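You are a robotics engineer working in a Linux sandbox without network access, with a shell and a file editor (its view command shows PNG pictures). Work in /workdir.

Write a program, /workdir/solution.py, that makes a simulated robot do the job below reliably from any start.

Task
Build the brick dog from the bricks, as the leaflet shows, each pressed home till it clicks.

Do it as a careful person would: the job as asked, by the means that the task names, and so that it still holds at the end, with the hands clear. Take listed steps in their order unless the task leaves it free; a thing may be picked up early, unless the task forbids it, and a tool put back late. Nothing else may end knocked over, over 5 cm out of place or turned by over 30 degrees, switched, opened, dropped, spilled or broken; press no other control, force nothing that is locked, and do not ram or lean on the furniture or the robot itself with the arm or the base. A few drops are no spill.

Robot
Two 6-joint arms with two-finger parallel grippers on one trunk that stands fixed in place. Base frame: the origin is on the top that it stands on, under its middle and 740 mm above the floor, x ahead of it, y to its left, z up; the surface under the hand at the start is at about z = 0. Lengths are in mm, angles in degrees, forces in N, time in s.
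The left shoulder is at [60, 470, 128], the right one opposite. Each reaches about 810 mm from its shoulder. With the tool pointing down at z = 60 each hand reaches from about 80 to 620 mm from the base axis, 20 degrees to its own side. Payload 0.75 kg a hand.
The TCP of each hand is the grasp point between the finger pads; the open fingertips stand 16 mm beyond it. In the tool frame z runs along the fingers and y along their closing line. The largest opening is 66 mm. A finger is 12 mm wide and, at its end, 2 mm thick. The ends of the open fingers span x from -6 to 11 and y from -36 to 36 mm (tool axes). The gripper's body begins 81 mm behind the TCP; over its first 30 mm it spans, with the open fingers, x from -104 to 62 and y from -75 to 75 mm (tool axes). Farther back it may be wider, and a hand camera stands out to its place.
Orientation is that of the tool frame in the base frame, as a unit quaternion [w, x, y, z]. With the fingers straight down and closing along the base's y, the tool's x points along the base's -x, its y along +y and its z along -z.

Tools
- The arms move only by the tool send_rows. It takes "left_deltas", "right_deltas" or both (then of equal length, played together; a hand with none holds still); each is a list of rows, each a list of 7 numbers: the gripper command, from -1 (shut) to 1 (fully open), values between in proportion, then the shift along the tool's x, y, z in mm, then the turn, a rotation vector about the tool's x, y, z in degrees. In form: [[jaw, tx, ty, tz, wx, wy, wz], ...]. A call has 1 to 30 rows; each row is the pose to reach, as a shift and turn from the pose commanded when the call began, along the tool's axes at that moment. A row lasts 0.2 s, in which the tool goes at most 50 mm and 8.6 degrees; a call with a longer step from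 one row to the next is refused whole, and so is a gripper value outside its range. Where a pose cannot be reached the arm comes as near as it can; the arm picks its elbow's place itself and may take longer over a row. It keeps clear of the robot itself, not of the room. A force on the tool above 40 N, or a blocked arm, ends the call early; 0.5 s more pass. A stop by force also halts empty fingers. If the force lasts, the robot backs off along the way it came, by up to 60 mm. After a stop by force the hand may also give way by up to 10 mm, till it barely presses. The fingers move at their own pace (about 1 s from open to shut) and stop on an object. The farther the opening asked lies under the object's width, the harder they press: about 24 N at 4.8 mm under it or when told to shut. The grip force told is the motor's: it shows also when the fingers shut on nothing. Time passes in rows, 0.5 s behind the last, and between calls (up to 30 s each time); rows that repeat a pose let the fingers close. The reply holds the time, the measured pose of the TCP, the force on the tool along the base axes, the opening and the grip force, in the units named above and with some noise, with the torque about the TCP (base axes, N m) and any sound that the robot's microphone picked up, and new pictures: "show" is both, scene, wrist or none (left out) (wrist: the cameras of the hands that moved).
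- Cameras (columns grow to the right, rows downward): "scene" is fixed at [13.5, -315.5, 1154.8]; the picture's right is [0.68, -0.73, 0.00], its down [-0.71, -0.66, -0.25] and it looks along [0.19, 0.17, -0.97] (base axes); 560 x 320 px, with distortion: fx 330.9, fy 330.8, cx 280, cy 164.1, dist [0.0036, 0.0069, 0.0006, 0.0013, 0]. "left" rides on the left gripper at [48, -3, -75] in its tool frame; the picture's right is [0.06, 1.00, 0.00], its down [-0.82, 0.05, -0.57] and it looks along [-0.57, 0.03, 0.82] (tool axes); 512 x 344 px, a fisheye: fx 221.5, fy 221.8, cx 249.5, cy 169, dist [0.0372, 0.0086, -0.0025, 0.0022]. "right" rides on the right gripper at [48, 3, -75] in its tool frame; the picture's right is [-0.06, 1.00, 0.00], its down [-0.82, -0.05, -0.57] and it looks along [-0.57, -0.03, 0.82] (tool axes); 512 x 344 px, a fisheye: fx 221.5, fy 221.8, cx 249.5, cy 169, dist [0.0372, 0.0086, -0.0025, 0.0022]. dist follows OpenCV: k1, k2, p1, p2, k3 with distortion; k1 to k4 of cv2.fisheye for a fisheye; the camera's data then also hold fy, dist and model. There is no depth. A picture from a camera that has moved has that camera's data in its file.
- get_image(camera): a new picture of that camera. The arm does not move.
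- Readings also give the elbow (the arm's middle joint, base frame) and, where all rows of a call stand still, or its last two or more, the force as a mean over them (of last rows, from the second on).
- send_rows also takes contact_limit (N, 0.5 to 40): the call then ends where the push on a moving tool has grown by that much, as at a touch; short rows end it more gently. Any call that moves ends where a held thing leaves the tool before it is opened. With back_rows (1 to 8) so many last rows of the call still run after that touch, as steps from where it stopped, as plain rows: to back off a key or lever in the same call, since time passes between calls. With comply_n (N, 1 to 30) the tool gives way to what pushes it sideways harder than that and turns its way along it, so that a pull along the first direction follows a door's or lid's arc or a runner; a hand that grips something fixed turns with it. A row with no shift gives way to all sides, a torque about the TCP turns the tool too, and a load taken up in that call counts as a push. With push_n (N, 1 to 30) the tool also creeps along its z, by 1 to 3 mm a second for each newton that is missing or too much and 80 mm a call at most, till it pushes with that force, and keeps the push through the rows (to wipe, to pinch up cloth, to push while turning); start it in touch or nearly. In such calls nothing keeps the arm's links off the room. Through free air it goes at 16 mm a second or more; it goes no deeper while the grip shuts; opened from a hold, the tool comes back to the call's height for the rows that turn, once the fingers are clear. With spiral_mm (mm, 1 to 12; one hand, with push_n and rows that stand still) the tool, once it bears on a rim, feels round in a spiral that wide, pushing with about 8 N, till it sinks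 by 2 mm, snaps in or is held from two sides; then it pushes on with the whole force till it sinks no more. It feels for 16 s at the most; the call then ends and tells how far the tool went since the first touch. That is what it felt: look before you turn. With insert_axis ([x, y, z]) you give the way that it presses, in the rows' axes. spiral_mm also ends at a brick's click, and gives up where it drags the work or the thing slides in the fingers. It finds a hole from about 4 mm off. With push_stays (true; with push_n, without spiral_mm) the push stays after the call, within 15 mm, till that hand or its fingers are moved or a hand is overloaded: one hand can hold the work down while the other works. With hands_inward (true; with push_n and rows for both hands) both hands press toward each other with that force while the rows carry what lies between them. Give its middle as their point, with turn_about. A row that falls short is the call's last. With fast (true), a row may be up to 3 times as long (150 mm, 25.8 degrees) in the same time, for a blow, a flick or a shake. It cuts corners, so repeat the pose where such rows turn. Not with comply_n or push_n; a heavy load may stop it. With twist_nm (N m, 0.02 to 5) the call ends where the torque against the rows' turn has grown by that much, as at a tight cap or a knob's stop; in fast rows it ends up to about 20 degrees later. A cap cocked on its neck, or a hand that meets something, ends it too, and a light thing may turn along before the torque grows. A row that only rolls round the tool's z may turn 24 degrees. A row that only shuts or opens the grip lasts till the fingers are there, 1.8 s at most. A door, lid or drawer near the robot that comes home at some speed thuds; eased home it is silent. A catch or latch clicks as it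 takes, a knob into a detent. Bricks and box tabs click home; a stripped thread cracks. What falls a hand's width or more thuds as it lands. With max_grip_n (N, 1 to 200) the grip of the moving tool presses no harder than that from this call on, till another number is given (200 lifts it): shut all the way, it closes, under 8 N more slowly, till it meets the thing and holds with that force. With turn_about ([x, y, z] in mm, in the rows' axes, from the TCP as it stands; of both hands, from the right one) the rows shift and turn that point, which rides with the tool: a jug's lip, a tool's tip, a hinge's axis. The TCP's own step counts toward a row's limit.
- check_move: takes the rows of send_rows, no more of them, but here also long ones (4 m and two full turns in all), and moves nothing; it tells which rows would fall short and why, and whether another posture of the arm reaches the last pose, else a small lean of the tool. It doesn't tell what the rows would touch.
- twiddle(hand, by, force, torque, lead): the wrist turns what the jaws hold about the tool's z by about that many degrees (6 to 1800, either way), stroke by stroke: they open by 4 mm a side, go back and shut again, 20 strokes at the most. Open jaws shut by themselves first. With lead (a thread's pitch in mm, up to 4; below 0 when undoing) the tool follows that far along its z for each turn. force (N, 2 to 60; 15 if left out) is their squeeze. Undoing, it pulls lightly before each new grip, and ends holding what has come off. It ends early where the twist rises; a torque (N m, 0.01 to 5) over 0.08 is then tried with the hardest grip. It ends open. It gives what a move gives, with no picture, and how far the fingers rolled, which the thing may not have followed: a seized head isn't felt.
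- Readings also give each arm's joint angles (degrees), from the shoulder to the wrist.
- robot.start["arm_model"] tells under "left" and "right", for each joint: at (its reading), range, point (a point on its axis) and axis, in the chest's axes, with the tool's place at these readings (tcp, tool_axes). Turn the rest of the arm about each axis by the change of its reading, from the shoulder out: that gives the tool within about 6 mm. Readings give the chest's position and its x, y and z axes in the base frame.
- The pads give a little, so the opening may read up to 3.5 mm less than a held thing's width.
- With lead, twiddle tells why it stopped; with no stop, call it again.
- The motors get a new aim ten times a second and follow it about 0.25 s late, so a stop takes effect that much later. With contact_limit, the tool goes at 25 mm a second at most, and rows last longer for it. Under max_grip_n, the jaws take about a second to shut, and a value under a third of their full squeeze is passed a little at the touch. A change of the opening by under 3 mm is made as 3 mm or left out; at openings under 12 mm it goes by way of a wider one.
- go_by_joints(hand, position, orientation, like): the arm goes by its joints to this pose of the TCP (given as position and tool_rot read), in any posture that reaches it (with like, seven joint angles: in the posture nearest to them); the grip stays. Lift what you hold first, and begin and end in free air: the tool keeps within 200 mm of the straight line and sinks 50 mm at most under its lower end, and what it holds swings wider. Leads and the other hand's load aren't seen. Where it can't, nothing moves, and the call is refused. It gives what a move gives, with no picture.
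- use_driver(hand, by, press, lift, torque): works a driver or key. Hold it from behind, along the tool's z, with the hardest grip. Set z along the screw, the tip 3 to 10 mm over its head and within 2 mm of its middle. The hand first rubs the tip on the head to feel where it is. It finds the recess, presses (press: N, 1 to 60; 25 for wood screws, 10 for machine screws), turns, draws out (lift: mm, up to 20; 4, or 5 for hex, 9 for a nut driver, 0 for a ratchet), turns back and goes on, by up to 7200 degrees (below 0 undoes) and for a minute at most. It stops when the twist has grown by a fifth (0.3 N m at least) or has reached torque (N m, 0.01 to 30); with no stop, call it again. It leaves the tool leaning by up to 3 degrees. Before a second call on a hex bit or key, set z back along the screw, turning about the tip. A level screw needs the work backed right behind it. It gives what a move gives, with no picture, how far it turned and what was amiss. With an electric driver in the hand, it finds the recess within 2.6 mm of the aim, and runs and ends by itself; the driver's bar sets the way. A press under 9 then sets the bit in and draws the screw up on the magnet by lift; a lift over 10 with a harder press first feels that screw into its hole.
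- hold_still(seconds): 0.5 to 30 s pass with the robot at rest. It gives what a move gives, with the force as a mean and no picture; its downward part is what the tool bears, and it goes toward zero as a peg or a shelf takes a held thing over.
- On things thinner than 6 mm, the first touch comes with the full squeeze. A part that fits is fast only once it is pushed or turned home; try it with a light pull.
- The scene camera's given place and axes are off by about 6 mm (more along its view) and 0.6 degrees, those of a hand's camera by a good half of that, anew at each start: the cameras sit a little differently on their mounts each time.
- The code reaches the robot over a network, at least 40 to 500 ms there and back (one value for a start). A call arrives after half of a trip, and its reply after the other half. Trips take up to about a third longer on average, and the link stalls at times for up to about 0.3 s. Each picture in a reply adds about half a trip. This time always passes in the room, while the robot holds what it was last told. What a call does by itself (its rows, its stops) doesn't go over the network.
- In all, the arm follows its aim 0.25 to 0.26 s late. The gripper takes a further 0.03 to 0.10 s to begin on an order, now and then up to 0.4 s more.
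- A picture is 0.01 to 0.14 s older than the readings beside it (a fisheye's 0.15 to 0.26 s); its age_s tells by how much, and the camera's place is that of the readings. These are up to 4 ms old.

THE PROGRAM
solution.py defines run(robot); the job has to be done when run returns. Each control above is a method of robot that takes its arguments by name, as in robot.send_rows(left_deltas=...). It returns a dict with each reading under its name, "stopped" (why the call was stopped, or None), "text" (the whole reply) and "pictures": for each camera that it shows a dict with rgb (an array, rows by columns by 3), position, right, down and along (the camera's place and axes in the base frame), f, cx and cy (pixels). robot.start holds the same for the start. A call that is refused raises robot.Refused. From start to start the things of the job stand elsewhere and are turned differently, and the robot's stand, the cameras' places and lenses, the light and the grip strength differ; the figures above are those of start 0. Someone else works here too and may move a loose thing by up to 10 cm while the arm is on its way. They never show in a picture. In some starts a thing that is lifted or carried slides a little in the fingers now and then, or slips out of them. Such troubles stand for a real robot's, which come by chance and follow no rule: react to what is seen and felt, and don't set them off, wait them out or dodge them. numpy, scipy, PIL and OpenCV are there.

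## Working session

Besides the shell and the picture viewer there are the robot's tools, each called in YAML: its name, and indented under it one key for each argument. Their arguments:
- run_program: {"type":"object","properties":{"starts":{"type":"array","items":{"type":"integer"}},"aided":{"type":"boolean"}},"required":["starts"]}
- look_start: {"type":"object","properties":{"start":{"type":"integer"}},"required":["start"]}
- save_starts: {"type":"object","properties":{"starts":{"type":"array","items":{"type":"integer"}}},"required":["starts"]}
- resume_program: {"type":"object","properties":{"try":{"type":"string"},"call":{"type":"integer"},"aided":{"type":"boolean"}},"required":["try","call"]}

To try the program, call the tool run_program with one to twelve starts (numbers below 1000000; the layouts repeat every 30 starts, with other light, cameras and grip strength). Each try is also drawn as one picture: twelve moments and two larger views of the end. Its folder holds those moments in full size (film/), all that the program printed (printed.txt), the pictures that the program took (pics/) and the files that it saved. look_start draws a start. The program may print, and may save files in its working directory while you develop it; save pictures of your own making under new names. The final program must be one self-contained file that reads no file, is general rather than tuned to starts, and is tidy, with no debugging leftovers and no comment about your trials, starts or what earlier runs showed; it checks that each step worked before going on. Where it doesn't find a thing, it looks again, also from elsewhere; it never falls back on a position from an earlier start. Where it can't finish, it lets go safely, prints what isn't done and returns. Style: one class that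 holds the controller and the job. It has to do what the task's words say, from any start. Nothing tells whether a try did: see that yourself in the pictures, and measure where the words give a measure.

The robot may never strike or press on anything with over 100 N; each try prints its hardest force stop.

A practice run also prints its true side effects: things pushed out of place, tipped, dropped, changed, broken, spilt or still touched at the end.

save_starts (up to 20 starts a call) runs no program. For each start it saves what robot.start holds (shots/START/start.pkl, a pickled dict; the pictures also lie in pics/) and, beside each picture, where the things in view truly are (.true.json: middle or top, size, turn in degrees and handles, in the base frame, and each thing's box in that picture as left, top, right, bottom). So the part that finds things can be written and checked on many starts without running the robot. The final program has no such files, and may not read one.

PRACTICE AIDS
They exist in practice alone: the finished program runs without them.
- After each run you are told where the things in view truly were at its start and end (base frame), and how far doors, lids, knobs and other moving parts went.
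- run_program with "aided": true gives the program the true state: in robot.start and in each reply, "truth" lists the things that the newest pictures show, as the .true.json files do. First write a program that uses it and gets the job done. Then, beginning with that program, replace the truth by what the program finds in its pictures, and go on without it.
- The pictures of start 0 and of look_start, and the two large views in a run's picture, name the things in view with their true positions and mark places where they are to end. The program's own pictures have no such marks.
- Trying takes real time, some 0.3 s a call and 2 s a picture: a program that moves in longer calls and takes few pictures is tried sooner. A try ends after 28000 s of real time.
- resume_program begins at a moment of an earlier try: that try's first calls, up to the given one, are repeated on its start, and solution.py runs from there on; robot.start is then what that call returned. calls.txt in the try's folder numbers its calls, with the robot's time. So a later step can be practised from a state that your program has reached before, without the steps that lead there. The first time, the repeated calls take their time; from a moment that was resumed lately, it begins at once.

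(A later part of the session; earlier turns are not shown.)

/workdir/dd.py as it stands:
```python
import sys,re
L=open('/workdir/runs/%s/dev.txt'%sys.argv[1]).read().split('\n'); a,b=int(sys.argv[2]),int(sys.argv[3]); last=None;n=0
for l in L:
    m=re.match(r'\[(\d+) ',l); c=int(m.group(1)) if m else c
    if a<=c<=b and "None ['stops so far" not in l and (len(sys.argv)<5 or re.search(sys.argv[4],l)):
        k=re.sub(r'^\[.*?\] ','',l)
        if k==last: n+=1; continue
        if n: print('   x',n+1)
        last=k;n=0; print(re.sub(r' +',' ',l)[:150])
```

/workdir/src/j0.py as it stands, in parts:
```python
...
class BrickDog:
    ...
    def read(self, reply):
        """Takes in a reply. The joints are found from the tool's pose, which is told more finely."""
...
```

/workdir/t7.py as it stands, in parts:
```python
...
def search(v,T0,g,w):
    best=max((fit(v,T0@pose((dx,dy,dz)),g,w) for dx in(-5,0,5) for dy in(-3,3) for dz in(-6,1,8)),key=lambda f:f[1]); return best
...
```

run_program:
  starts: [140,136,122,124,125,114,126,127,128,129,130,131]
  aided: true

```text
start 140: the program ran to its end; ended at 711 s after 317 calls; force stops 1, the hardest at 42 N; side effects: none; picture: runs/055_start140/film.png
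truly, at the start (base frame, mm): green base plate middle [335.0, -229.0, 5.0], turned -87.0 degrees; white two-by-four brick middle [178.0, -272.0, 12.0], turned -153.0 degrees; white two-by-four brick middle [346.0, -597.0, 12.0], turned -28.0 degrees; red round brick middle [292.0, -93.0, 12.0], turned 82.0 degrees; orange two-by-two brick middle [426.0, -180.0, 12.0], turned 3.0 degrees; orange two-by-two brick middle [441.0, -298.0, 12.0], turned -171.0 degrees; white two-by-eight brick middle [493.0, -253.0, 12.0], turned -92.0 degrees; orange two-by-two brick middle [345.0, -369.0, 12.0], turned -18.0 degrees; black two-by-three brick middle [480.0, -87.0, 12.0], turned 31.0 degrees; orange two-by-three brick middle [402.0, -52.0, 12.0], turned 74.0 degrees; orange two-by-two sloped brick middle [559.0, 139.0, 12.0], turned -1.0 degrees; blue two-by-three building plate middle [418.0, -437.0, 5.0], turned 93.0 degrees; white one-by-two brick middle [166.0, 188.0, 12.0], turned 112.0 degrees; white two-by-four brick middle [269.0, -421.0, 12.0], turned -150.0 degrees; orange two-by-four brick middle [365.0, 118.0, 12.0], turned -42.0 degrees; black round plate middle [446.0, -585.0, 5.0], turned 121.0 degrees
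truly, at the end (base frame, mm): green base plate middle [326.0, -233.0, 5.0], turned -86.0 degrees; white two-by-four brick middle [178.0, -272.0, 12.0], turned -153.0 degrees; white two-by-four brick middle [324.0, -201.0, 18.0], turned 94.0 degrees; red round brick middle [292.0, -93.0, 12.0], turned 82.0 degrees; orange two-by-two brick middle [426.0, -180.0, 12.0], turned 3.0 degrees; orange two-by-two brick middle [325.0, -217.0, 57.0], turned -176.0 degrees; white two-by-eight brick middle [493.0, -253.0, 12.0], turned -92.0 degrees; orange two-by-two brick middle [345.0, -369.0, 12.0], turned -18.0 degrees; black two-by-three brick middle [480.0, -87.0, 12.0], turned 31.0 degrees; orange two-by-three brick middle [402.0, -52.0, 12.0], turned 74.0 degrees; orange two-by-two sloped brick middle [559.0, 139.0, 12.0], turned -1.0 degrees; blue two-by-three building plate middle [418.0, -437.0, 5.0], turned 93.0 degrees; white one-by-two brick middle [166.0, 188.0, 12.0], turned 112.0 degrees; white two-by-four brick middle [269.0, -421.0, 12.0], turned -150.0 degrees; orange two-by-four brick middle [325.0, -217.0, 38.0], turned -176.0 degrees; black round plate middle [446.0, -585.0, 5.0], turned 121.0 degrees
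The dog is built, and every piece has clicked home.
parts 5 joints 5 clicks 8 waived 0 t 711.2 cpu 47

start 136: the program ran to its end; ended at 627 s after 281 calls; force stops 0; side effects: none; picture: runs/055_start136/film.png
truly, at the start (base frame, mm): green base plate middle [243.0, -102.0, 5.0], turned 134.0 degrees; white two-by-four brick middle [213.0, -262.0, 12.0], turned 99.0 degrees; white two-by-four brick middle [279.0, -309.0, 12.0], turned 59.0 degrees; red round brick middle [317.0, -538.0, 12.0], turned 161.0 degrees; orange two-by-two brick middle [396.0, -595.0, 12.0], turned 104.0 degrees; orange two-by-two brick middle [357.0, -403.0, 12.0], turned -1.0 degrees; white two-by-eight brick middle [361.0, 102.0, 12.0], turned 172.0 degrees; orange two-by-two brick middle [385.0, -257.0, 12.0], turned -48.0 degrees; black two-by-three brick middle [327.0, 265.0, 12.0], turned -41.0 degrees; orange two-by-three brick middle [150.0, 148.0, 12.0], turned 62.0 degrees; orange two-by-two sloped brick middle [467.0, -61.0, 12.0], turned 105.0 degrees; blue two-by-three building plate middle [205.0, -398.0, 5.0], turned 79.0 degrees; white one-by-two brick middle [241.0, 251.0, 12.0], turned 117.0 degrees; white two-by-four brick middle [474.0, -467.0, 12.0], turned 43.0 degrees; orange two-by-four brick middle [382.0, 177.0, 12.0], turned -133.0 degrees; black round plate middle [471.0, -212.0, 5.0], turned 21.0 degrees
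truly, at the end (base frame, mm): green base plate middle [240.0, -105.0, 5.0], turned 134.0 degrees; white two-by-four brick middle [213.0, -262.0, 12.0], turned 99.0 degrees; white two-by-four brick middle [218.0, -83.0, 18.0], turned 134.0 degrees; red round brick middle [317.0, -538.0, 12.0], turned 161.0 degrees; orange two-by-two brick middle [357.0, -403.0, 12.0], turned -1.0 degrees; white two-by-eight brick middle [361.0, 102.0, 12.0], turned 172.0 degrees; orange two-by-two brick middle [229.0, -94.0, 57.0], turned -45.0 degrees; black two-by-three brick middle [327.0, 265.0, 12.0], turned -41.0 degrees; orange two-by-three brick middle [150.0, 148.0, 12.0], turned 62.0 degrees; orange two-by-two sloped brick middle [467.0, -61.0, 12.0], turned 105.0 degrees; blue two-by-three building plate middle [205.0, -398.0, 5.0], turned 79.0 degrees; white one-by-two brick middle [241.0, 251.0, 12.0], turned 117.0 degrees; white two-by-four brick middle [474.0, -467.0, 12.0], turned 43.0 degrees; orange two-by-four brick middle [229.0, -94.0, 37.0], turned -136.0 degrees; black round plate middle [471.0, -212.0, 5.0], turned 21.0 degrees; orange two-by-two brick middle [184.0, 298.0, 12.0], turned -89.0 degrees
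The dog is built, and every piece has clicked home.
parts 5 joints 5 clicks 8 waived 0 t 626.6 cpu 54

start 122: the program ran to its end; ended at 656 s after 308 calls; force stops 1, the hardest at 40 N; side effects: none; picture: runs/055_start122/film.png
truly, at the start (base frame, mm): green base plate middle [243.0, 126.0, 5.0], turned 97.0 degrees; white two-by-four brick middle [305.0, -319.0, 12.0], turned -86.0 degrees; white two-by-four brick middle [156.0, -15.0, 12.0], turned 177.0 degrees; red round brick middle [63.0, -276.0, 12.0], turned -39.0 degrees; orange two-by-two brick middle [272.0, -192.0, 12.0], turned -58.0 degrees; orange two-by-two brick middle [139.0, -218.0, 12.0], turned 119.0 degrees; white two-by-eight brick middle [438.0, 118.0, 12.0], turned -151.0 degrees; orange two-by-two brick middle [355.0, -403.0, 12.0], turned -140.0 degrees; black two-by-three brick middle [208.0, 370.0, 12.0], turned -42.0 degrees; orange two-by-three brick middle [343.0, -203.0, 12.0], turned -144.0 degrees; orange two-by-two sloped brick middle [335.0, 286.0, 12.0], turned -35.0 degrees; blue two-by-three building plate middle [547.0, -436.0, 5.0], turned -83.0 degrees; white one-by-two brick middle [356.0, 217.0, 12.0], turned -42.0 degrees; white two-by-four brick middle [374.0, -49.0, 12.0], turned -31.0 degrees; orange two-by-four brick middle [456.0, 23.0, 12.0], turned -11.0 degrees; black round plate middle [210.0, -345.0, 5.0], turned -60.0 degrees
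truly, at the end (base frame, mm): green base plate middle [240.0, 130.0, 5.0], turned 96.0 degrees; white two-by-four brick middle [305.0, -319.0, 12.0], turned -86.0 degrees; white two-by-four brick middle [236.0, 162.0, 18.0], turned 96.0 degrees; red round brick middle [63.0, -276.0, 12.0], turned -39.0 degrees; orange two-by-two brick middle [272.0, -192.0, 12.0], turned -58.0 degrees; orange two-by-two brick middle [139.0, -218.0, 12.0], turned 119.0 degrees; white two-by-eight brick middle [438.0, 118.0, 12.0], turned -151.0 degrees; orange two-by-two brick middle [355.0, -403.0, 12.0], turned -140.0 degrees; black two-by-three brick middle [208.0, 370.0, 12.0], turned -42.0 degrees; orange two-by-three brick middle [343.0, -203.0, 12.0], turned -144.0 degrees; orange two-by-two sloped brick middle [335.0, 286.0, 12.0], turned -35.0 degrees; blue two-by-three building plate middle [547.0, -436.0, 5.0], turned -83.0 degrees; white one-by-two brick middle [356.0, 217.0, 12.0], turned -42.0 degrees; white two-by-four brick middle [374.0, -49.0, 12.0], turned -31.0 degrees; orange two-by-four brick middle [238.0, 146.0, 37.0], turned -174.0 degrees; black round plate middle [210.0, -345.0, 5.0], turned -60.0 degrees
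The dog is built, and every piece has clicked home.
parts 5 joints 5 clicks 8 waived 0 t 655.6 cpu 53

start 124: the program ran to its end; ended at 672 s after 442 calls; force stops 0; side effects: none; picture: runs/055_start124/film.png
truly, at the start (base frame, mm): green base plate middle [186.0, -194.0, 5.0], turned 41.0 degrees; white two-by-four brick middle [441.0, -153.0, 12.0], turned 99.0 degrees; white two-by-four brick middle [356.0, -229.0, 12.0], turned 88.0 degrees; red round brick middle [214.0, -452.0, 12.0], turned 74.0 degrees; orange two-by-two brick middle [116.0, -357.0, 12.0], turned -138.0 degrees; orange two-by-two brick middle [421.0, -227.0, 12.0], turned 16.0 degrees; white two-by-eight brick middle [177.0, 196.0, 12.0], turned -64.0 degrees; orange two-by-two brick middle [217.0, -328.0, 12.0], turned -72.0 degrees; black two-by-three brick middle [372.0, -119.0, 12.0], turned -110.0 degrees; orange two-by-three brick middle [425.0, 113.0, 12.0], turned -48.0 degrees; orange two-by-two sloped brick middle [273.0, 260.0, 12.0], turned 170.0 degrees; blue two-by-three building plate middle [316.0, -375.0, 5.0], turned -116.0 degrees; white one-by-two brick middle [252.0, 61.0, 12.0], turned -158.0 degrees; white two-by-four brick middle [461.0, -404.0, 12.0], turned 157.0 degrees; orange two-by-four brick middle [276.0, 345.0, 12.0], turned -174.0 degrees; black round plate middle [393.0, -511.0, 5.0], turned -130.0 degrees
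truly, at the end (base frame, mm): green base plate middle [183.0, -195.0, 5.0], turned 40.0 degrees; white two-by-four brick middle [441.0, -153.0, 12.0], turned 99.0 degrees; white two-by-four brick middle [356.0, -229.0, 12.0], turned 88.0 degrees; red round brick middle [214.0, -452.0, 12.0], turned 74.0 degrees; orange two-by-two brick middle [116.0, -357.0, 12.0], turned -138.0 degrees; orange two-by-two brick middle [171.0, -205.0, 57.0], turned 40.0 degrees; white two-by-eight brick middle [177.0, 196.0, 12.0], turned -64.0 degrees; orange two-by-two brick middle [217.0, -328.0, 12.0], turned -72.0 degrees; black two-by-three brick middle [372.0, -119.0, 12.0], turned -110.0 degrees; orange two-by-three brick middle [425.0, 113.0, 12.0], turned -48.0 degrees; orange two-by-two sloped brick middle [273.0, 260.0, 12.0], turned 170.0 degrees; blue two-by-three building plate middle [316.0, -375.0, 5.0], turned -116.0 degrees; white one-by-two brick middle [252.0, 61.0, 12.0], turned -158.0 degrees; white two-by-four brick middle [159.0, -216.0, 18.0], turned -140.0 degrees; orange two-by-four brick middle [171.0, -206.0, 37.0], turned 130.0 degrees; black round plate middle [393.0, -511.0, 5.0], turned -130.0 degrees
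The dog is built, and every piece has clicked home.
parts 5 joints 5 clicks 7 waived 0 t 671.8 cpu 48

start 125: the program ran to its end; ended at 721 s after 351 calls; force stops 1, the hardest at 45 N; side effects: none; picture: runs/055_start125/film.png
truly, at the start (base frame, mm): green base plate middle [271.0, -93.0, 5.0], turned 22.0 degrees; white two-by-four brick middle [283.0, -384.0, 12.0], turned -158.0 degrees; white two-by-four brick middle [355.0, -214.0, 12.0], turned 16.0 degrees; red round brick middle [437.0, -54.0, 12.0], turned -157.0 degrees; orange two-by-two brick middle [354.0, -317.0, 12.0], turned 9.0 degrees; orange two-by-two brick middle [83.0, -329.0, 12.0], turned -72.0 degrees; white two-by-eight brick middle [286.0, 74.0, 12.0], turned 51.0 degrees; orange two-by-two brick middle [180.0, -316.0, 12.0], turned 100.0 degrees; black two-by-three brick middle [308.0, 191.0, 12.0], turned -36.0 degrees; orange two-by-three brick middle [461.0, 75.0, 12.0], turned 58.0 degrees; orange two-by-two sloped brick middle [195.0, 257.0, 12.0], turned 83.0 degrees; blue two-by-three building plate middle [455.0, -414.0, 5.0], turned 111.0 degrees; white one-by-two brick middle [535.0, 247.0, 12.0], turned -38.0 degrees; white two-by-four brick middle [469.0, -274.0, 12.0], turned -75.0 degrees; orange two-by-four brick middle [110.0, 159.0, 12.0], turned -66.0 degrees; black round plate middle [274.0, -553.0, 5.0], turned 126.0 degrees
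truly, at the end (base frame, mm): green base plate middle [269.0, -96.0, 5.0], turned 22.0 degrees; white two-by-four brick middle [239.0, -109.0, 18.0], turned -158.0 degrees; white two-by-four brick middle [355.0, -214.0, 12.0], turned 16.0 degrees; red round brick middle [437.0, -54.0, 12.0], turned -157.0 degrees; orange two-by-two brick middle [254.0, -102.0, 57.0], turned 23.0 degrees; orange two-by-two brick middle [83.0, -329.0, 12.0], turned -72.0 degrees; white two-by-eight brick middle [286.0, 74.0, 12.0], turned 51.0 degrees; orange two-by-two brick middle [180.0, -316.0, 12.0], turned 100.0 degrees; black two-by-three brick middle [308.0, 191.0, 12.0], turned -36.0 degrees; orange two-by-three brick middle [461.0, 75.0, 12.0], turned 58.0 degrees; orange two-by-two sloped brick middle [195.0, 257.0, 12.0], turned 83.0 degrees; blue two-by-three building plate middle [455.0, -414.0, 5.0], turned 111.0 degrees; white one-by-two brick middle [535.0, 247.0, 12.0], turned -38.0 degrees; white two-by-four brick middle [469.0, -274.0, 12.0], turned -75.0 degrees; orange two-by-four brick middle [254.0, -102.0, 37.0], turned -67.0 degrees; black round plate middle [274.0, -553.0, 5.0], turned 126.0 degrees
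The dog is built, and every piece has clicked home.
parts 5 joints 5 clicks 9 waived 0 t 721.4 cpu 43

start 114: the program ran to its end; ended at 604 s after 296 calls; force stops 0; side effects: none; picture: runs/055_start114/film.png
truly, at the start (base frame, mm): green base plate middle [221.0, -82.0, 5.0], turned -172.0 degrees; white two-by-four brick middle [370.0, 111.0, 12.0], turned -111.0 degrees; white two-by-four brick middle [155.0, -316.0, 12.0], turned 39.0 degrees; red round brick middle [201.0, 30.0, 12.0], turned -88.0 degrees; orange two-by-two brick middle [313.0, -282.0, 12.0], turned -62.0 degrees; orange two-by-two brick middle [339.0, -218.0, 12.0], turned -179.0 degrees; white two-by-eight brick middle [109.0, 78.0, 12.0], turned 106.0 degrees; orange two-by-two brick middle [440.0, -341.0, 12.0], turned -95.0 degrees; black two-by-three brick middle [336.0, 20.0, 12.0], turned -23.0 degrees; orange two-by-three brick middle [415.0, -36.0, 12.0], turned 95.0 degrees; orange two-by-two sloped brick middle [240.0, 243.0, 12.0], turned -59.0 degrees; blue two-by-three building plate middle [142.0, -222.0, 5.0], turned 37.0 degrees; white one-by-two brick middle [405.0, 183.0, 12.0], turned 129.0 degrees; white two-by-four brick middle [398.0, -128.0, 12.0], turned -154.0 degrees; orange two-by-four brick middle [267.0, 36.0, 12.0], turned -77.0 degrees; black round plate middle [388.0, -244.0, 5.0], turned 88.0 degrees
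truly, at the end (base frame, mm): green base plate middle [229.0, -83.0, 5.0], turned -172.0 degrees; white two-by-four brick middle [370.0, 111.0, 12.0], turned -111.0 degrees; white two-by-four brick middle [260.0, -79.0, 18.0], turned 8.0 degrees; red round brick middle [201.0, 30.0, 12.0], turned -88.0 degrees; orange two-by-two brick middle [244.0, -81.0, 57.0], turned 8.0 degrees; orange two-by-two brick middle [339.0, -218.0, 12.0], turned -179.0 degrees; white two-by-eight brick middle [109.0, 78.0, 12.0], turned 106.0 degrees; orange two-by-two brick middle [440.0, -341.0, 12.0], turned -95.0 degrees; black two-by-three brick middle [336.0, 20.0, 12.0], turned -23.0 degrees; orange two-by-three brick middle [415.0, -36.0, 12.0], turned 95.0 degrees; orange two-by-two sloped brick middle [240.0, 243.0, 12.0], turned -59.0 degrees; blue two-by-three building plate middle [142.0, -222.0, 5.0], turned 37.0 degrees; white one-by-two brick middle [405.0, 183.0, 12.0], turned 129.0 degrees; white two-by-four brick middle [398.0, -128.0, 12.0], turned -154.0 degrees; orange two-by-four brick middle [244.0, -81.0, 37.0], turned -82.0 degrees; black round plate middle [388.0, -244.0, 5.0], turned 88.0 degrees
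The dog is built, and every piece has clicked home.
parts 5 joints 5 clicks 8 waived 0 t 604.1 cpu 47

start 126: the program ran to its end; ended at 809 s after 354 calls; force stops 1, the hardest at 40 N; side effects: none; picture: runs/055_start126/film.png
truly, at the start (base frame, mm): green base plate middle [311.0, -112.0, 5.0], turned -88.0 degrees; white two-by-four brick middle [471.0, -307.0, 12.0], turned -94.0 degrees; white two-by-four brick middle [507.0, -454.0, 12.0], turned -38.0 degrees; red round brick middle [244.0, -517.0, 12.0], turned 116.0 degrees; orange two-by-two brick middle [352.0, -245.0, 12.0], turned -110.0 degrees; orange two-by-two brick middle [405.0, -504.0, 12.0], turned -49.0 degrees; white two-by-eight brick middle [405.0, 107.0, 12.0], turned -111.0 degrees; orange two-by-two brick middle [463.0, -63.0, 12.0], turned 41.0 degrees; black two-by-three brick middle [178.0, 12.0, 12.0], turned 96.0 degrees; orange two-by-three brick middle [319.0, 41.0, 12.0], turned -109.0 degrees; orange two-by-two sloped brick middle [303.0, 345.0, 12.0], turned -16.0 degrees; blue two-by-three building plate middle [281.0, -265.0, 5.0], turned 120.0 degrees; white one-by-two brick middle [392.0, -30.0, 12.0], turned 56.0 degrees; white two-by-four brick middle [282.0, -366.0, 12.0], turned 112.0 degrees; orange two-by-four brick middle [568.0, 195.0, 12.0], turned 79.0 degrees; black round plate middle [157.0, -190.0, 5.0], turned -128.0 degrees
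truly, at the end (base frame, mm): green base plate middle [310.0, -115.0, 5.0], turned -89.0 degrees; white two-by-four brick middle [471.0, -307.0, 12.0], turned -94.0 degrees; white two-by-four brick middle [311.0, -147.0, 18.0], turned 91.0 degrees; red round brick middle [244.0, -517.0, 12.0], turned 116.0 degrees; orange two-by-two brick middle [310.0, -131.0, 57.0], turned -89.0 degrees; orange two-by-two brick middle [405.0, -504.0, 12.0], turned -49.0 degrees; white two-by-eight brick middle [405.0, 107.0, 12.0], turned -111.0 degrees; orange two-by-two brick middle [463.0, -63.0, 12.0], turned 41.0 degrees; black two-by-three brick middle [178.0, 12.0, 12.0], turned 96.0 degrees; orange two-by-three brick middle [319.0, 41.0, 12.0], turned -109.0 degrees; orange two-by-two sloped brick middle [303.0, 345.0, 12.0], turned -16.0 degrees; blue two-by-three building plate middle [281.0, -265.0, 5.0], turned 120.0 degrees; white one-by-two brick middle [392.0, -30.0, 12.0], turned 56.0 degrees; white two-by-four brick middle [282.0, -366.0, 12.0], turned 112.0 degrees; orange two-by-four brick middle [310.0, -131.0, 37.0], turned -179.0 degrees; black round plate middle [157.0, -190.0, 5.0], turned -128.0 degrees
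The dog is built, and every piece has clicked home.
parts 5 joints 5 clicks 7 waived 0 t 809.1 cpu 59

start 127: the program ran to its end; ended at 586 s after 278 calls; force stops 1, the hardest at 41 N; side effects: none; picture: runs/055_start127/film.png
truly, at the start (base frame, mm): green base plate middle [271.0, -68.0, 5.0], turned 26.0 degrees; white two-by-four brick middle [310.0, -280.0, 12.0], turned 168.0 degrees; white two-by-four brick middle [347.0, -350.0, 12.0], turned -22.0 degrees; red round brick middle [296.0, -194.0, 12.0], turned -145.0 degrees; orange two-by-two brick middle [143.0, -199.0, 12.0], turned -124.0 degrees; orange two-by-two brick middle [195.0, -459.0, 12.0], turned 161.0 degrees; white two-by-eight brick middle [542.0, 154.0, 12.0], turned -32.0 degrees; orange two-by-two brick middle [431.0, -193.0, 12.0], turned -94.0 degrees; black two-by-three brick middle [463.0, -135.0, 12.0], turned 168.0 degrees; orange two-by-three brick middle [453.0, -1.0, 12.0], turned -66.0 degrees; orange two-by-two sloped brick middle [299.0, 191.0, 12.0], turned 90.0 degrees; blue two-by-three building plate middle [207.0, -559.0, 5.0], turned -39.0 degrees; white one-by-two brick middle [183.0, 174.0, 12.0], turned 97.0 degrees; white two-by-four brick middle [354.0, -471.0, 12.0], turned -146.0 degrees; orange two-by-four brick middle [402.0, 77.0, 12.0], turned 131.0 degrees; black round plate middle [280.0, -522.0, 5.0], turned -73.0 degrees
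truly, at the end (base frame, mm): green base plate middle [270.0, -70.0, 5.0], turned 26.0 degrees; white two-by-four brick middle [310.0, -280.0, 12.0], turned 168.0 degrees; white two-by-four brick middle [347.0, -350.0, 12.0], turned -22.0 degrees; red round brick middle [296.0, -194.0, 12.0], turned -145.0 degrees; orange two-by-two brick middle [256.0, -77.0, 57.0], turned -154.0 degrees; orange two-by-two brick middle [195.0, -459.0, 12.0], turned 161.0 degrees; white two-by-eight brick middle [542.0, 154.0, 12.0], turned -32.0 degrees; orange two-by-two brick middle [431.0, -193.0, 12.0], turned -94.0 degrees; black two-by-three brick middle [463.0, -135.0, 12.0], turned 168.0 degrees; orange two-by-three brick middle [453.0, -1.0, 12.0], turned -66.0 degrees; orange two-by-two sloped brick middle [299.0, 191.0, 12.0], turned 90.0 degrees; blue two-by-three building plate middle [207.0, -559.0, 5.0], turned -39.0 degrees; white one-by-two brick middle [183.0, 174.0, 12.0], turned 97.0 degrees; white two-by-four brick middle [241.0, -84.0, 18.0], turned -154.0 degrees; orange two-by-four brick middle [256.0, -77.0, 37.0], turned 116.0 degrees; black round plate middle [280.0, -522.0, 5.0], turned -73.0 degrees
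The dog is built, and every piece has clicked home.
parts 5 joints 5 clicks 8 waived 0 t 586.1 cpu 38

start 128: the program ran to its end; ended at 565 s after 245 calls; force stops 1, the hardest at 41 N; side effects: none; picture: runs/055_start128/film.png
truly, at the start (base frame, mm): green base plate middle [74.0, 140.0, 5.0], turned 165.0 degrees; white two-by-four brick middle [118.0, -81.0, 12.0], turned -65.0 degrees; white two-by-four brick middle [237.0, -351.0, 12.0], turned -21.0 degrees; red round brick middle [397.0, -50.0, 12.0], turned 40.0 degrees; orange two-by-two brick middle [230.0, -263.0, 12.0], turned -28.0 degrees; orange two-by-two brick middle [403.0, -205.0, 12.0], turned -96.0 degrees; white two-by-eight brick middle [415.0, 180.0, 12.0], turned 87.0 degrees; orange two-by-two brick middle [13.0, -146.0, 12.0], turned -134.0 degrees; black two-by-three brick middle [309.0, 432.0, 12.0], turned -16.0 degrees; orange two-by-three brick middle [461.0, 333.0, 12.0], turned -57.0 degrees; orange two-by-two sloped brick middle [337.0, 162.0, 12.0], turned -54.0 degrees; blue two-by-three building plate middle [297.0, -155.0, 5.0], turned -77.0 degrees; white one-by-two brick middle [311.0, 224.0, 12.0], turned -129.0 degrees; white two-by-four brick middle [261.0, 61.0, 12.0], turned -69.0 degrees; orange two-by-four brick middle [234.0, 290.0, 12.0], turned 67.0 degrees; black round plate middle [223.0, -488.0, 5.0], turned 179.0 degrees
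truly, at the end (base frame, mm): green base plate middle [73.0, 144.0, 5.0], turned 165.0 degrees; white two-by-four brick middle [118.0, -81.0, 12.0], turned -65.0 degrees; white two-by-four brick middle [237.0, -351.0, 12.0], turned -21.0 degrees; red round brick middle [397.0, -50.0, 12.0], turned 40.0 degrees; orange two-by-two brick middle [230.0, -263.0, 12.0], turned -28.0 degrees; orange two-by-two brick middle [403.0, -205.0, 12.0], turned -96.0 degrees; white two-by-eight brick middle [415.0, 180.0, 12.0], turned 87.0 degrees; orange two-by-two brick middle [13.0, -146.0, 12.0], turned -134.0 degrees; black two-by-three brick middle [309.0, 432.0, 12.0], turned -16.0 degrees; orange two-by-three brick middle [461.0, 333.0, 12.0], turned -57.0 degrees; orange two-by-two sloped brick middle [337.0, 162.0, 12.0], turned -54.0 degrees; blue two-by-three building plate middle [297.0, -155.0, 5.0], turned -77.0 degrees; white one-by-two brick middle [311.0, 224.0, 12.0], turned -129.0 degrees; white two-by-four brick middle [104.0, 136.0, 18.0], turned -15.0 degrees; orange two-by-four brick middle [88.0, 140.0, 37.0], turned 75.0 degrees; black round plate middle [223.0, -488.0, 5.0], turned 179.0 degrees
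The dog is built, and every piece has clicked home.
parts 5 joints 5 clicks 7 waived 0 t 564.4 cpu 34

start 129: the program ran to its end; ended at 582 s after 276 calls; force stops 0; side effects: none; picture: runs/055_start129/film.png
truly, at the start (base frame, mm): green base plate middle [145.0, -168.0, 5.0], turned -116.0 degrees; white two-by-four brick middle [190.0, -390.0, 12.0], turned -33.0 degrees; white two-by-four brick middle [293.0, -339.0, 12.0], turned 1.0 degrees; red round brick middle [367.0, -254.0, 12.0], turned 73.0 degrees; orange two-by-two brick middle [289.0, -136.0, 12.0], turned 123.0 degrees; orange two-by-two brick middle [481.0, -285.0, 12.0], turned -95.0 degrees; white two-by-eight brick middle [410.0, -44.0, 12.0], turned -71.0 degrees; orange two-by-two brick middle [290.0, -492.0, 12.0], turned 128.0 degrees; black two-by-three brick middle [353.0, 167.0, 12.0], turned -121.0 degrees; orange two-by-three brick middle [278.0, 104.0, 12.0], turned -140.0 degrees; orange two-by-two sloped brick middle [477.0, 174.0, 12.0], turned -149.0 degrees; blue two-by-three building plate middle [395.0, -405.0, 5.0], turned -164.0 degrees; white one-by-two brick middle [377.0, -156.0, 12.0], turned 0.0 degrees; white two-by-four brick middle [213.0, -520.0, 12.0], turned 48.0 degrees; orange two-by-four brick middle [367.0, 72.0, 12.0], turned 176.0 degrees; black round plate middle [272.0, -252.0, 5.0], turned -92.0 degrees
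truly, at the end (base frame, mm): green base plate middle [146.0, -170.0, 5.0], turned -115.0 degrees; white two-by-four brick middle [190.0, -390.0, 12.0], turned -33.0 degrees; white two-by-four brick middle [133.0, -199.0, 18.0], turned 65.0 degrees; red round brick middle [367.0, -254.0, 12.0], turned 73.0 degrees; orange two-by-two brick middle [140.0, -185.0, 57.0], turned 155.0 degrees; orange two-by-two brick middle [481.0, -285.0, 12.0], turned -95.0 degrees; white two-by-eight brick middle [410.0, -44.0, 12.0], turned -71.0 degrees; orange two-by-two brick middle [290.0, -492.0, 12.0], turned 128.0 degrees; black two-by-three brick middle [353.0, 167.0, 12.0], turned -121.0 degrees; orange two-by-three brick middle [278.0, 104.0, 12.0], turned -140.0 degrees; orange two-by-two sloped brick middle [477.0, 174.0, 12.0], turned -149.0 degrees; blue two-by-three building plate middle [395.0, -405.0, 5.0], turned -164.0 degrees; white one-by-two brick middle [377.0, -156.0, 12.0], turned 0.0 degrees; white two-by-four brick middle [213.0, -520.0, 12.0], turned 48.0 degrees; orange two-by-four brick middle [140.0, -185.0, 37.0], turned -25.0 degrees; black round plate middle [272.0, -252.0, 5.0], turned -92.0 degrees
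Not finished: gave up on the black slope. Not on yet: black slope.
parts 4 joints 4 clicks 4 waived 0 t 582.3 cpu 48

start 130: the program ran to its end; ended at 713 s after 325 calls; force stops 1, the hardest at 42 N; side effects: none; picture: runs/055_start130/film.png
truly, at the start (base frame, mm): green base plate middle [321.0, -122.0, 5.0], turned -91.0 degrees; white two-by-four brick middle [342.0, -431.0, 12.0], turned 56.0 degrees; white two-by-four brick middle [190.0, -174.0, 12.0], turned 116.0 degrees; red round brick middle [428.0, -290.0, 12.0], turned 10.0 degrees; orange two-by-two brick middle [383.0, -353.0, 12.0], turned -171.0 degrees; orange two-by-two brick middle [442.0, -183.0, 12.0], turned 27.0 degrees; white two-by-eight brick middle [473.0, 145.0, 12.0], turned -80.0 degrees; orange two-by-two brick middle [407.0, -54.0, 12.0], turned -79.0 degrees; black two-by-three brick middle [252.0, 95.0, 12.0], turned 142.0 degrees; orange two-by-three brick middle [354.0, 80.0, 12.0], turned -176.0 degrees; orange two-by-two sloped brick middle [481.0, 273.0, 12.0], turned 120.0 degrees; blue two-by-three building plate middle [352.0, -530.0, 5.0], turned 155.0 degrees; white one-by-two brick middle [385.0, 320.0, 12.0], turned 83.0 degrees; white two-by-four brick middle [188.0, -550.0, 12.0], turned -59.0 degrees; orange two-by-four brick middle [189.0, -78.0, 12.0], turned -69.0 degrees; black round plate middle [466.0, -461.0, 5.0], turned -172.0 degrees
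truly, at the end (base frame, mm): green base plate middle [320.0, -124.0, 5.0], turned -90.0 degrees; white two-by-four brick middle [320.0, -156.0, 18.0], turned 90.0 degrees; white two-by-four brick middle [190.0, -174.0, 12.0], turned 116.0 degrees; red round brick middle [428.0, -290.0, 12.0], turned 10.0 degrees; orange two-by-two brick middle [383.0, -353.0, 12.0], turned -171.0 degrees; orange two-by-two brick middle [320.0, -140.0, 57.0], turned 0.0 degrees; white two-by-eight brick middle [473.0, 145.0, 12.0], turned -80.0 degrees; orange two-by-two brick middle [407.0, -54.0, 12.0], turned -79.0 degrees; black two-by-three brick middle [252.0, 95.0, 12.0], turned 142.0 degrees; orange two-by-three brick middle [354.0, 80.0, 12.0], turned -176.0 degrees; orange two-by-two sloped brick middle [481.0, 273.0, 12.0], turned 120.0 degrees; blue two-by-three building plate middle [352.0, -530.0, 5.0], turned 155.0 degrees; white one-by-two brick middle [385.0, 320.0, 12.0], turned 83.0 degrees; white two-by-four brick middle [188.0, -550.0, 12.0], turned -59.0 degrees; orange two-by-four brick middle [320.0, -140.0, 37.0], turned 180.0 degrees; black round plate middle [466.0, -461.0, 5.0], turned -172.0 degrees
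The dog is built, and every piece has clicked home.
parts 5 joints 5 clicks 8 waived 0 t 712.7 cpu 74

start 131: the program ran to its end; ended at 830 s after 377 calls; force stops 1, the hardest at 41 N; side effects: none; picture: runs/055_start131/film.png
truly, at the start (base frame, mm): green base plate middle [224.0, -113.0, 5.0], turned -19.0 degrees; white two-by-four brick middle [390.0, -247.0, 12.0], turned 31.0 degrees; white two-by-four brick middle [141.0, -272.0, 12.0], turned 137.0 degrees; red round brick middle [279.0, -504.0, 12.0], turned -38.0 degrees; orange two-by-two brick middle [293.0, -3.0, 12.0], turned -172.0 degrees; orange two-by-two brick middle [355.0, -343.0, 12.0], turned -153.0 degrees; white two-by-eight brick middle [231.0, 185.0, 12.0], turned 52.0 degrees; orange two-by-two brick middle [312.0, -408.0, 12.0], turned -57.0 degrees; black two-by-three brick middle [151.0, 66.0, 12.0], turned 114.0 degrees; orange two-by-three brick middle [445.0, -99.0, 12.0], turned -157.0 degrees; orange two-by-two sloped brick middle [425.0, 285.0, 12.0], turned -91.0 degrees; blue two-by-three building plate middle [610.0, -303.0, 5.0], turned 132.0 degrees; white one-by-two brick middle [234.0, 76.0, 12.0], turned -169.0 degrees; white two-by-four brick middle [345.0, 21.0, 12.0], turned -84.0 degrees; orange two-by-four brick middle [503.0, 239.0, 12.0], turned 0.0 degrees; black round plate middle [263.0, -311.0, 5.0], turned 59.0 degrees
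truly, at the end (base frame, mm): green base plate middle [222.0, -110.0, 5.0], turned -19.0 degrees; white two-by-four brick middle [252.0, -121.0, 18.0], turned -19.0 degrees; white two-by-four brick middle [141.0, -272.0, 12.0], turned 137.0 degrees; red round brick middle [279.0, -504.0, 12.0], turned -38.0 degrees; orange two-by-two brick middle [293.0, -3.0, 12.0], turned -172.0 degrees; orange two-by-two brick middle [237.0, -116.0, 57.0], turned -109.0 degrees; white two-by-eight brick middle [231.0, 185.0, 12.0], turned 52.0 degrees; orange two-by-two brick middle [312.0, -408.0, 12.0], turned -57.0 degrees; black two-by-three brick middle [151.0, 66.0, 12.0], turned 114.0 degrees; orange two-by-three brick middle [445.0, -99.0, 12.0], turned -157.0 degrees; orange two-by-two sloped brick middle [425.0, 285.0, 12.0], turned -91.0 degrees; blue two-by-three building plate middle [610.0, -303.0, 5.0], turned 132.0 degrees; white one-by-two brick middle [234.0, 76.0, 12.0], turned -169.0 degrees; white two-by-four brick middle [345.0, 21.0, 12.0], turned -84.0 degrees; orange two-by-four brick middle [237.0, -116.0, 37.0], turned -109.0 degrees; black round plate middle [263.0, -311.0, 5.0], turned 59.0 degrees
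The dog is built, and every piece has clicked home.
parts 5 joints 5 clicks 9 waived 0 t 829.6 cpu 57
```

```bash
cd /workdir; cat > t61.py <<'E'
import glob,re,sys
for f in sorted(glob.glob('runs/*/dev.txt')):
    name=f.split('/')[1]
    if not re.search(sys.argv[1],name): continue
    L=open(f).read().split('\n')
    k=next((i for i,l in enumerate(L) if re.search(r'DONE 2 ',l)),None)
    if k is None: continue
    out=[]
    for l in L[k+1:]:
        if 'TOP PRESS' in l: out.append('T'+l.split('PRESS')[1].split()[0])
        elif 'THRESHOLD' in l: out.append('\n     TH:')
        elif ' press ' in l:
            p=l.split('press')[1].split(); fs=[float(x.split('/')[0]) for x in p if '/' in x]
            out.append('P%.0f%s'%(max(fs),''.join('+'+x for x in p if '/' not in x)))
        elif 'heard' in l: out.append('<'+re.findall(r"heard: ([a-z, ]*)",l)[0]+'>')
        elif 'DONE' in l: out.append('DONE'+l.split()[3])
        elif 'SETB' in l: out.append('SETB')
        elif 'WAIVED' in l and l.split()[-1]!='0': out.append('WAIVED')
    print(name,' '.join(out))
E
python t61.py '^055' | cut -c1-200; python dd.py 055_start129 130 300 | tail -n 40
```

```text
055_start114 P8+click DONE3 P14 T4 <pop> P12+click+pop T4 P18 SETB SETB T3 <click> DONE4 DONE4 
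     TH: T3 P38 DONE4 
     TH: T4 <pop> P20+pop T2 P33+click DONE4 
     TH: T3 <pop> P34+pop SETB SETB T2 P19+click DONE4
055_start122 P9+click DONE3 P9 T4 P7+click DONE4 DONE4 
     TH: T3 <pop> P32+pop T2 P26+click DONE4 
     TH: T4 <pop> P36+pop SETB SETB T2 P31+click DONE4 
     TH: T3 <pop> P25+pop SETB SETB T2 <click> P38+click DONE4
055_start124 P10 T3 P8+click DONE3 P16 P16 P16 P8 T4 <click> DONE4 DONE4 
     TH: T3 <pop> P28+pop T2 P29+click DONE4 
     TH: T4 P39 DONE4 
     TH: T3 <pop> P18+pop T2 P30+click DONE4
055_start125 P16 P7 T3 <pop> P10+click+pop T3 P18 T2 P34 T3 P25 T2 P30+click DONE3 P8 <click> DONE4 DONE4 
     TH: T3 <pop> P15+pop T2 P27+click DONE4 
     TH: T4 <pop> P31+pop T2 P18+click DONE4 
     TH: T3 <pop> P17+pop T2 P29+click DONE4
055_start126 P8 T3 P11+click DONE3 P7 T4 P6+click DONE4 DONE4 
     TH: T3 <pop> P33+pop T2 P31+click DONE4 
     TH: T4 P34 DONE4 
     TH: T3 <pop> P37+pop T2 P16+click DONE4
055_start127 P7 T3 P6+click DONE3 P13+click DONE4 DONE4 
     TH: T3 <pop> P19+pop T2 <click> P38+click DONE4 
     TH: T4 <pop> P30+pop T2 P14+click DONE4 
     TH: T3 <pop> P36+pop T2 P36+click DONE4
055_start128 P7 T3 P6+click DONE3 P7 T4 <click> DONE4 DONE4 
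     TH: T3 <pop> P16+pop T2 P29+click DONE4 
     TH: T4 P37 DONE4 
     TH: T3 <pop> P20+pop T2 P31+click DONE4
055_start129 P8 T3 P9+click DONE3 SETB SETB SETB SETB SETB SETB SETB SETB SETB SETB SETB SETB SETB SETB SETB SETB SETB SETB SETB SETB SETB SETB SETB SETB SETB SETB SETB SETB SETB SETB SETB SETB SETB S
055_start130 P8 T3 P6+click DONE3 P6+click DONE4 DONE4 
     TH: T3 <pop> P26+pop T2 P21+click DONE4 
     TH: T4 <pop> P17+pop SETB SETB SETB SETB T2 P37 T4 P17 T3 P11+click DONE4 
     TH: T3 <pop> P17+pop SETB SETB SETB SETB T2 P31+click DONE4
055_start131 P9 T3 P6+click DONE3 P20 P7 T4 <click, pop> P10+click,+pop T4 P17 SETB T3 P17 SETB T2 P14+click DONE4 DONE4 
     TH: T3 <pop> P25+pop T2 P11+click DONE4 
     TH: T4 <pop> P18+pop T2 <click> P35+click DONE4 
     TH: T3 <pop> P23+pop T2 P11+click DONE4
055_start136 P10+click DONE3 P6 T4 P3+click DONE4 DONE4 
     TH: T3 <pop> P15+pop T2 P28+click DONE4 
     TH: T4 <pop> P35+pop SETB T2 P37+click DONE4 
     TH: T3 <pop> P18+pop T2 P15+click DONE4
055_start140 P8+click DONE3 P8 T4 <click> DONE4 DONE4 
     TH: T3 <pop> P23+pop T2 P13+click DONE4 
     TH: T4 <pop> P35+pop SETB T2 <click> P38+click DONE4 
     TH: T3 <pop> P14+pop SETB T2 P24+click DONE4
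[251 551] SETBACK a move was stopped
[252 552] reply ["right hand out of reach, approached as far as the arm can: row 1 (row 1: the arm would meet the robot's body; short by 8.0 mm and 0.
[252 552] SETBACK a move was stopped
[253 553] reply ["right hand out of reach, approached as far as the arm can: row 1 (row 1: the arm would meet the robot's body; short by 8.0 mm and 0.
[253 553] SETBACK a move was stopped
[254 554] reply ["right hand out of reach, approached as far as the arm can: row 1 (row 1: the arm would meet the robot's body; short by 9.0 mm and 0.
[254 554] SETBACK a move was stopped
[255 554] reply ["right hand out of reach, approached as far as the arm can: row 1 (row 1: the arm would meet the robot's body; short by 9.0 mm and 0.
[255 554] SETBACK a move was stopped
[256 555] reply ["right hand out of reach, approached as far as the arm can: row 1 (row 1: the arm would meet the robot's body; short by 7.0 mm and 0.
[256 555] SETBACK a move was stopped
[257 556] reply ["right hand out of reach, approached as far as the arm can: row 1 (row 1: the arm would meet the robot's body; short by 9.0 mm and 0.
[257 556] SETBACK a move was stopped
[258 557] reply ["right hand out of reach, approached as far as the arm can: row 1 (row 1: the arm would meet the robot's body; short by 8.0 mm and 0.
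[258 557] SETBACK a move was stopped
[259 558] reply ["right hand out of reach, approached as far as the arm can: row 1 (row 1: the arm would meet the robot's body; short by 9.0 mm and 0.
[259 558] SETBACK a move was stopped
[260 559] reply ["right hand out of reach, approached as far as the arm can: row 1 (row 1: the arm would meet the robot's body; short by 9.0 mm and 0.
[260 559] SETBACK a move was stopped
[261 560] reply ["right hand out of reach, approached as far as the arm can: row 1 (row 1: the arm would meet the robot's body; short by 8.0 mm and 0.
[261 560] SETBACK a move was stopped
[262 560] reply ["right hand out of reach, approached as far as the arm can: row 1 (row 1: the arm would meet the robot's body; short by 9.0 mm and 0.
[262 560] SETBACK a move was stopped
[263 561] reply ["right hand out of reach, approached as far as the arm can: row 1 (row 1: the arm would meet the robot's body; short by 8.0 mm and 0.
[263 561] SETBACK a move was stopped
[264 562] reply ["right hand out of reach, approached as far as the arm can: row 1 (row 1: the arm would meet the robot's body; short by 7.0 mm and 0.
[264 562] SETBACK a move was stopped
[265 563] reply ["right hand out of reach, approached as far as the arm can: row 1 (row 1: the arm would meet the robot's body; short by 8.0 mm and 0.
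[265 563] SETBACK a move was stopped
[266 564] reply ["right hand out of reach, approached as far as the arm can: row 1 (row 1: the arm would meet the robot's body; short by 9.0 mm and 0.
[266 564] SETBACK a move was stopped
[267 564] reply ["right hand out of reach, approached as far as the arm can: row 1 (row 1: the arm would meet the robot's body; short by 8.0 mm and 0.
[267 564] SETBACK a move was stopped
[268 565] reply ["right hand out of reach, approached as far as the arm can: row 1 (row 1: the arm would meet the robot's body; short by 9.0 mm and 0.
[268 565] SETBACK a move was stopped
[269 566] reply ["right hand out of reach, approached as far as the arm can: row 1 (row 1: the arm would meet the robot's body; short by 8.0 mm and 0.
[269 566] SETBACK a move was stopped
[270 567] reply ["right hand out of reach, approached as far as the arm can: row 2 (row 2: the arm would meet the robot's body; short by 8.0 mm and 0.
[270 567] SETBACK a move was stopped
```

```bash
cd /workdir; sed -n '1,400p' runs/055_start129/dev.txt | awk -F'[][ ]' '$2>=205 && $2<=246' | cut -c1-420 | head -40; for s in 114 122 130 131 136 140; do echo == $s; grep -B1 SETB runs/055_start$s/dev.txt | cut -c1-200 | head -12; done
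```

```text
[211 451]   press 7/0.0 9/0.2 click 2/0.1
[212 453] DONE 3 black slope pushes 1 pops 0 asks 15
[212 453] look at [ 274.56 -255.73] 105
[213 456] look at [358.22 165.39] 105
[215 463] look at [ 274.76 -255.57] 105
[218 474] look at [ 192.87 -393.16] 105
[220 480] look at [ 381.01 -159.63] 105
[221 484] look at [358.13 165.48] 105
[223 492] look at [414.85 -47.57] 105
[225 501] look at [ 216.2  -523.04] 105
[228 507] look at [ 194.27 -207.16] 105
[229 512] look at [ 166.91 -262.44] 105
[230 514] look at [ 109.17 -270.33] 105
[231 517] look at [161.71 -67.64] 105
[232 520] look at [-56.21 -51.5 ] 105
[234 530] look at [ -55.44 -124.16] 105
[236 538]   reply ["right hand out of reach, approached as far as the arm can: row 9 (row 9: the arm would meet the robot's body; short by 16.0 mm and 0.0 degrees)"]
[237 539]   reply ["right hand out of reach, approached as far as the arm can: row 1 (row 1: the arm would meet the robot's body; short by 9.0 mm and 0.0 degrees)"]
[237 539] SETBACK a move was stopped
[238 540]   reply ["right hand out of reach, approached as far as the arm can: row 1 (row 1: the arm would meet the robot's body; short by 8.0 mm and 0.0 degrees)"]
[238 540] SETBACK a move was stopped
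[239 541]   reply ["right hand out of reach, approached as far as the arm can: row 1 (row 1: the arm would meet the robot's body; short by 9.0 mm and 0.0 degrees)"]
[239 541] SETBACK a move was stopped
[240 542]   reply ["right hand out of reach, approached as far as the arm can: row 1 (row 1: the arm would meet the robot's body; short by 8.0 mm and 0.0 degrees)"]
[240 542] SETBACK a move was stopped
[241 543]   reply ["right hand out of reach, approached as far as the arm can: row 1 (row 1: the arm would meet the robot's body; short by 9.0 mm and 0.0 degrees)"]
[241 543] SETBACK a move was stopped
[242 544]   reply ["right hand out of reach, approached as far as the arm can: row 1 (row 1: the arm would meet the robot's body; short by 9.0 mm and 0.0 degrees)"]
[242 544] SETBACK a move was stopped
[243 544]   reply ["right hand out of reach, approached as far as the arm can: row 1 (row 1: the arm would meet the robot's body; short by 8.0 mm and 0.0 degrees)"]
[243 544] SETBACK a move was stopped
[244 545]   reply ["right hand out of reach, approached as far as the arm can: row 1 (row 1: the arm would meet the robot's body; short by 9.0 mm and 0.0 degrees)"]
[244 545] SETBACK a move was stopped
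[245 546]   reply ["right hand out of reach, approached as far as the arm can: row 1 (row 1: the arm would meet the robot's body; short by 8.0 mm and 0.0 degrees)"]
[245 546] SETBACK a move was stopped
[246 547]   reply ["right hand out of reach, approached as far as the arm can: row 1 (row 1: the arm would meet the robot's body; short by 9.0 mm and 0.0 degrees)"]
[246 547] SETBACK a move was stopped
== 114
[194 408]   rejected base 0.42 1714 [-0.16 -0.12  0.63 -1.46  0.25  0.06]
[194 408] SETBACK the plate is not where it was
--
[196 416]   rejected base 0.42 1726 [-0.33 -0.28  1.12 -1.3   0.39 -0.2 ]
[196 416] SETBACK the plate is not where it was
--
[281 566]   rejected base 0.44 1715 [-0.08  0.45 -0.21  1.46  0.16 -0.05]
[281 566] SETBACK the plate is not where it was
--
[283 575]   rejected base 0.44 1707 [-0.36  0.34  0.22  1.36  0.15 -0.07]
[283 575] SETBACK the plate is not where it was
== 122
[246 532]   rejected base 0.43 2074 [ 0.86 -0.06 -0.76 -1.13 -0.55 -0.13]
[246 532] SETBACK the plate is not where it was
--
[248 538]   rejected base 0.41 2040 [ 1.51 -0.83  0.6  -1.23 -0.48 -0.18]
[248 538] SETBACK the plate is not where it was
--
[280 592]   rejected base 0.43 2045 [ 0.15 -0.12  0.44  1.46 -0.21  0.1 ]
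[280 592] SETBACK the plate is not where it was
--
[284 609]   rejected base 0.41 2040 [ 0.86  1.03  0.61  1.52 -0.39  0.22]
[284 609] SETBACK the plate is not where it was
== 130
[220 454]   rejected base 0.52 2054 [ 0.52 -0.54  0.51 -1.75 -0.22 -0.18]
[220 454] SETBACK the plate is not where it was
--
[223 469]   rejected base 0.52 2056 [-0.52 -0.49  1.88 -1.45 -0.24 -0.11]
[223 469] SETBACK the plate is not where it was
--
[225 477]   rejected base 0.52 2050 [-0.79 -0.71  1.65 -1.21 -0.3  -0.03]
[225 477] SETBACK the plate is not where it was
--
[227 485]   rejected base 0.52 2054 [-1.17 -0.36  2.73 -0.92 -0.23  0.03]
[227 485] SETBACK the plate is not where it was
--
== 131
[273 632]   rejected base 0.51 1693 [-0.09 -0.65  1.38 -1.3   0.23 -0.18]
[273 632] SETBACK the plate is not where it was
--
[288 669]   rejected base 0.59 1703 [ 0.16  0.88 -0.48  1.38 -0.16  0.04]
[288 669] SETBACK the plate is not where it was
== 136
[237 545]   rejected base 0.5 1706 [-0.17 -0.2  -0.15 -1.36  0.18  0.02]
[237 545] SETBACK the plate is not where it was
== 140
[266 590]   rejected base 0.43 1783 [-0.63 -0.12  0.32 -1.52  0.28  0.03]
[266 590] SETBACK the plate is not where it was
--
[301 668]   rejected base 0.46 1777 [-0.24 -0.13  0.98  1.34 -0.04 -0.12]
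[301 668] SETBACK the plate is not where it was
```

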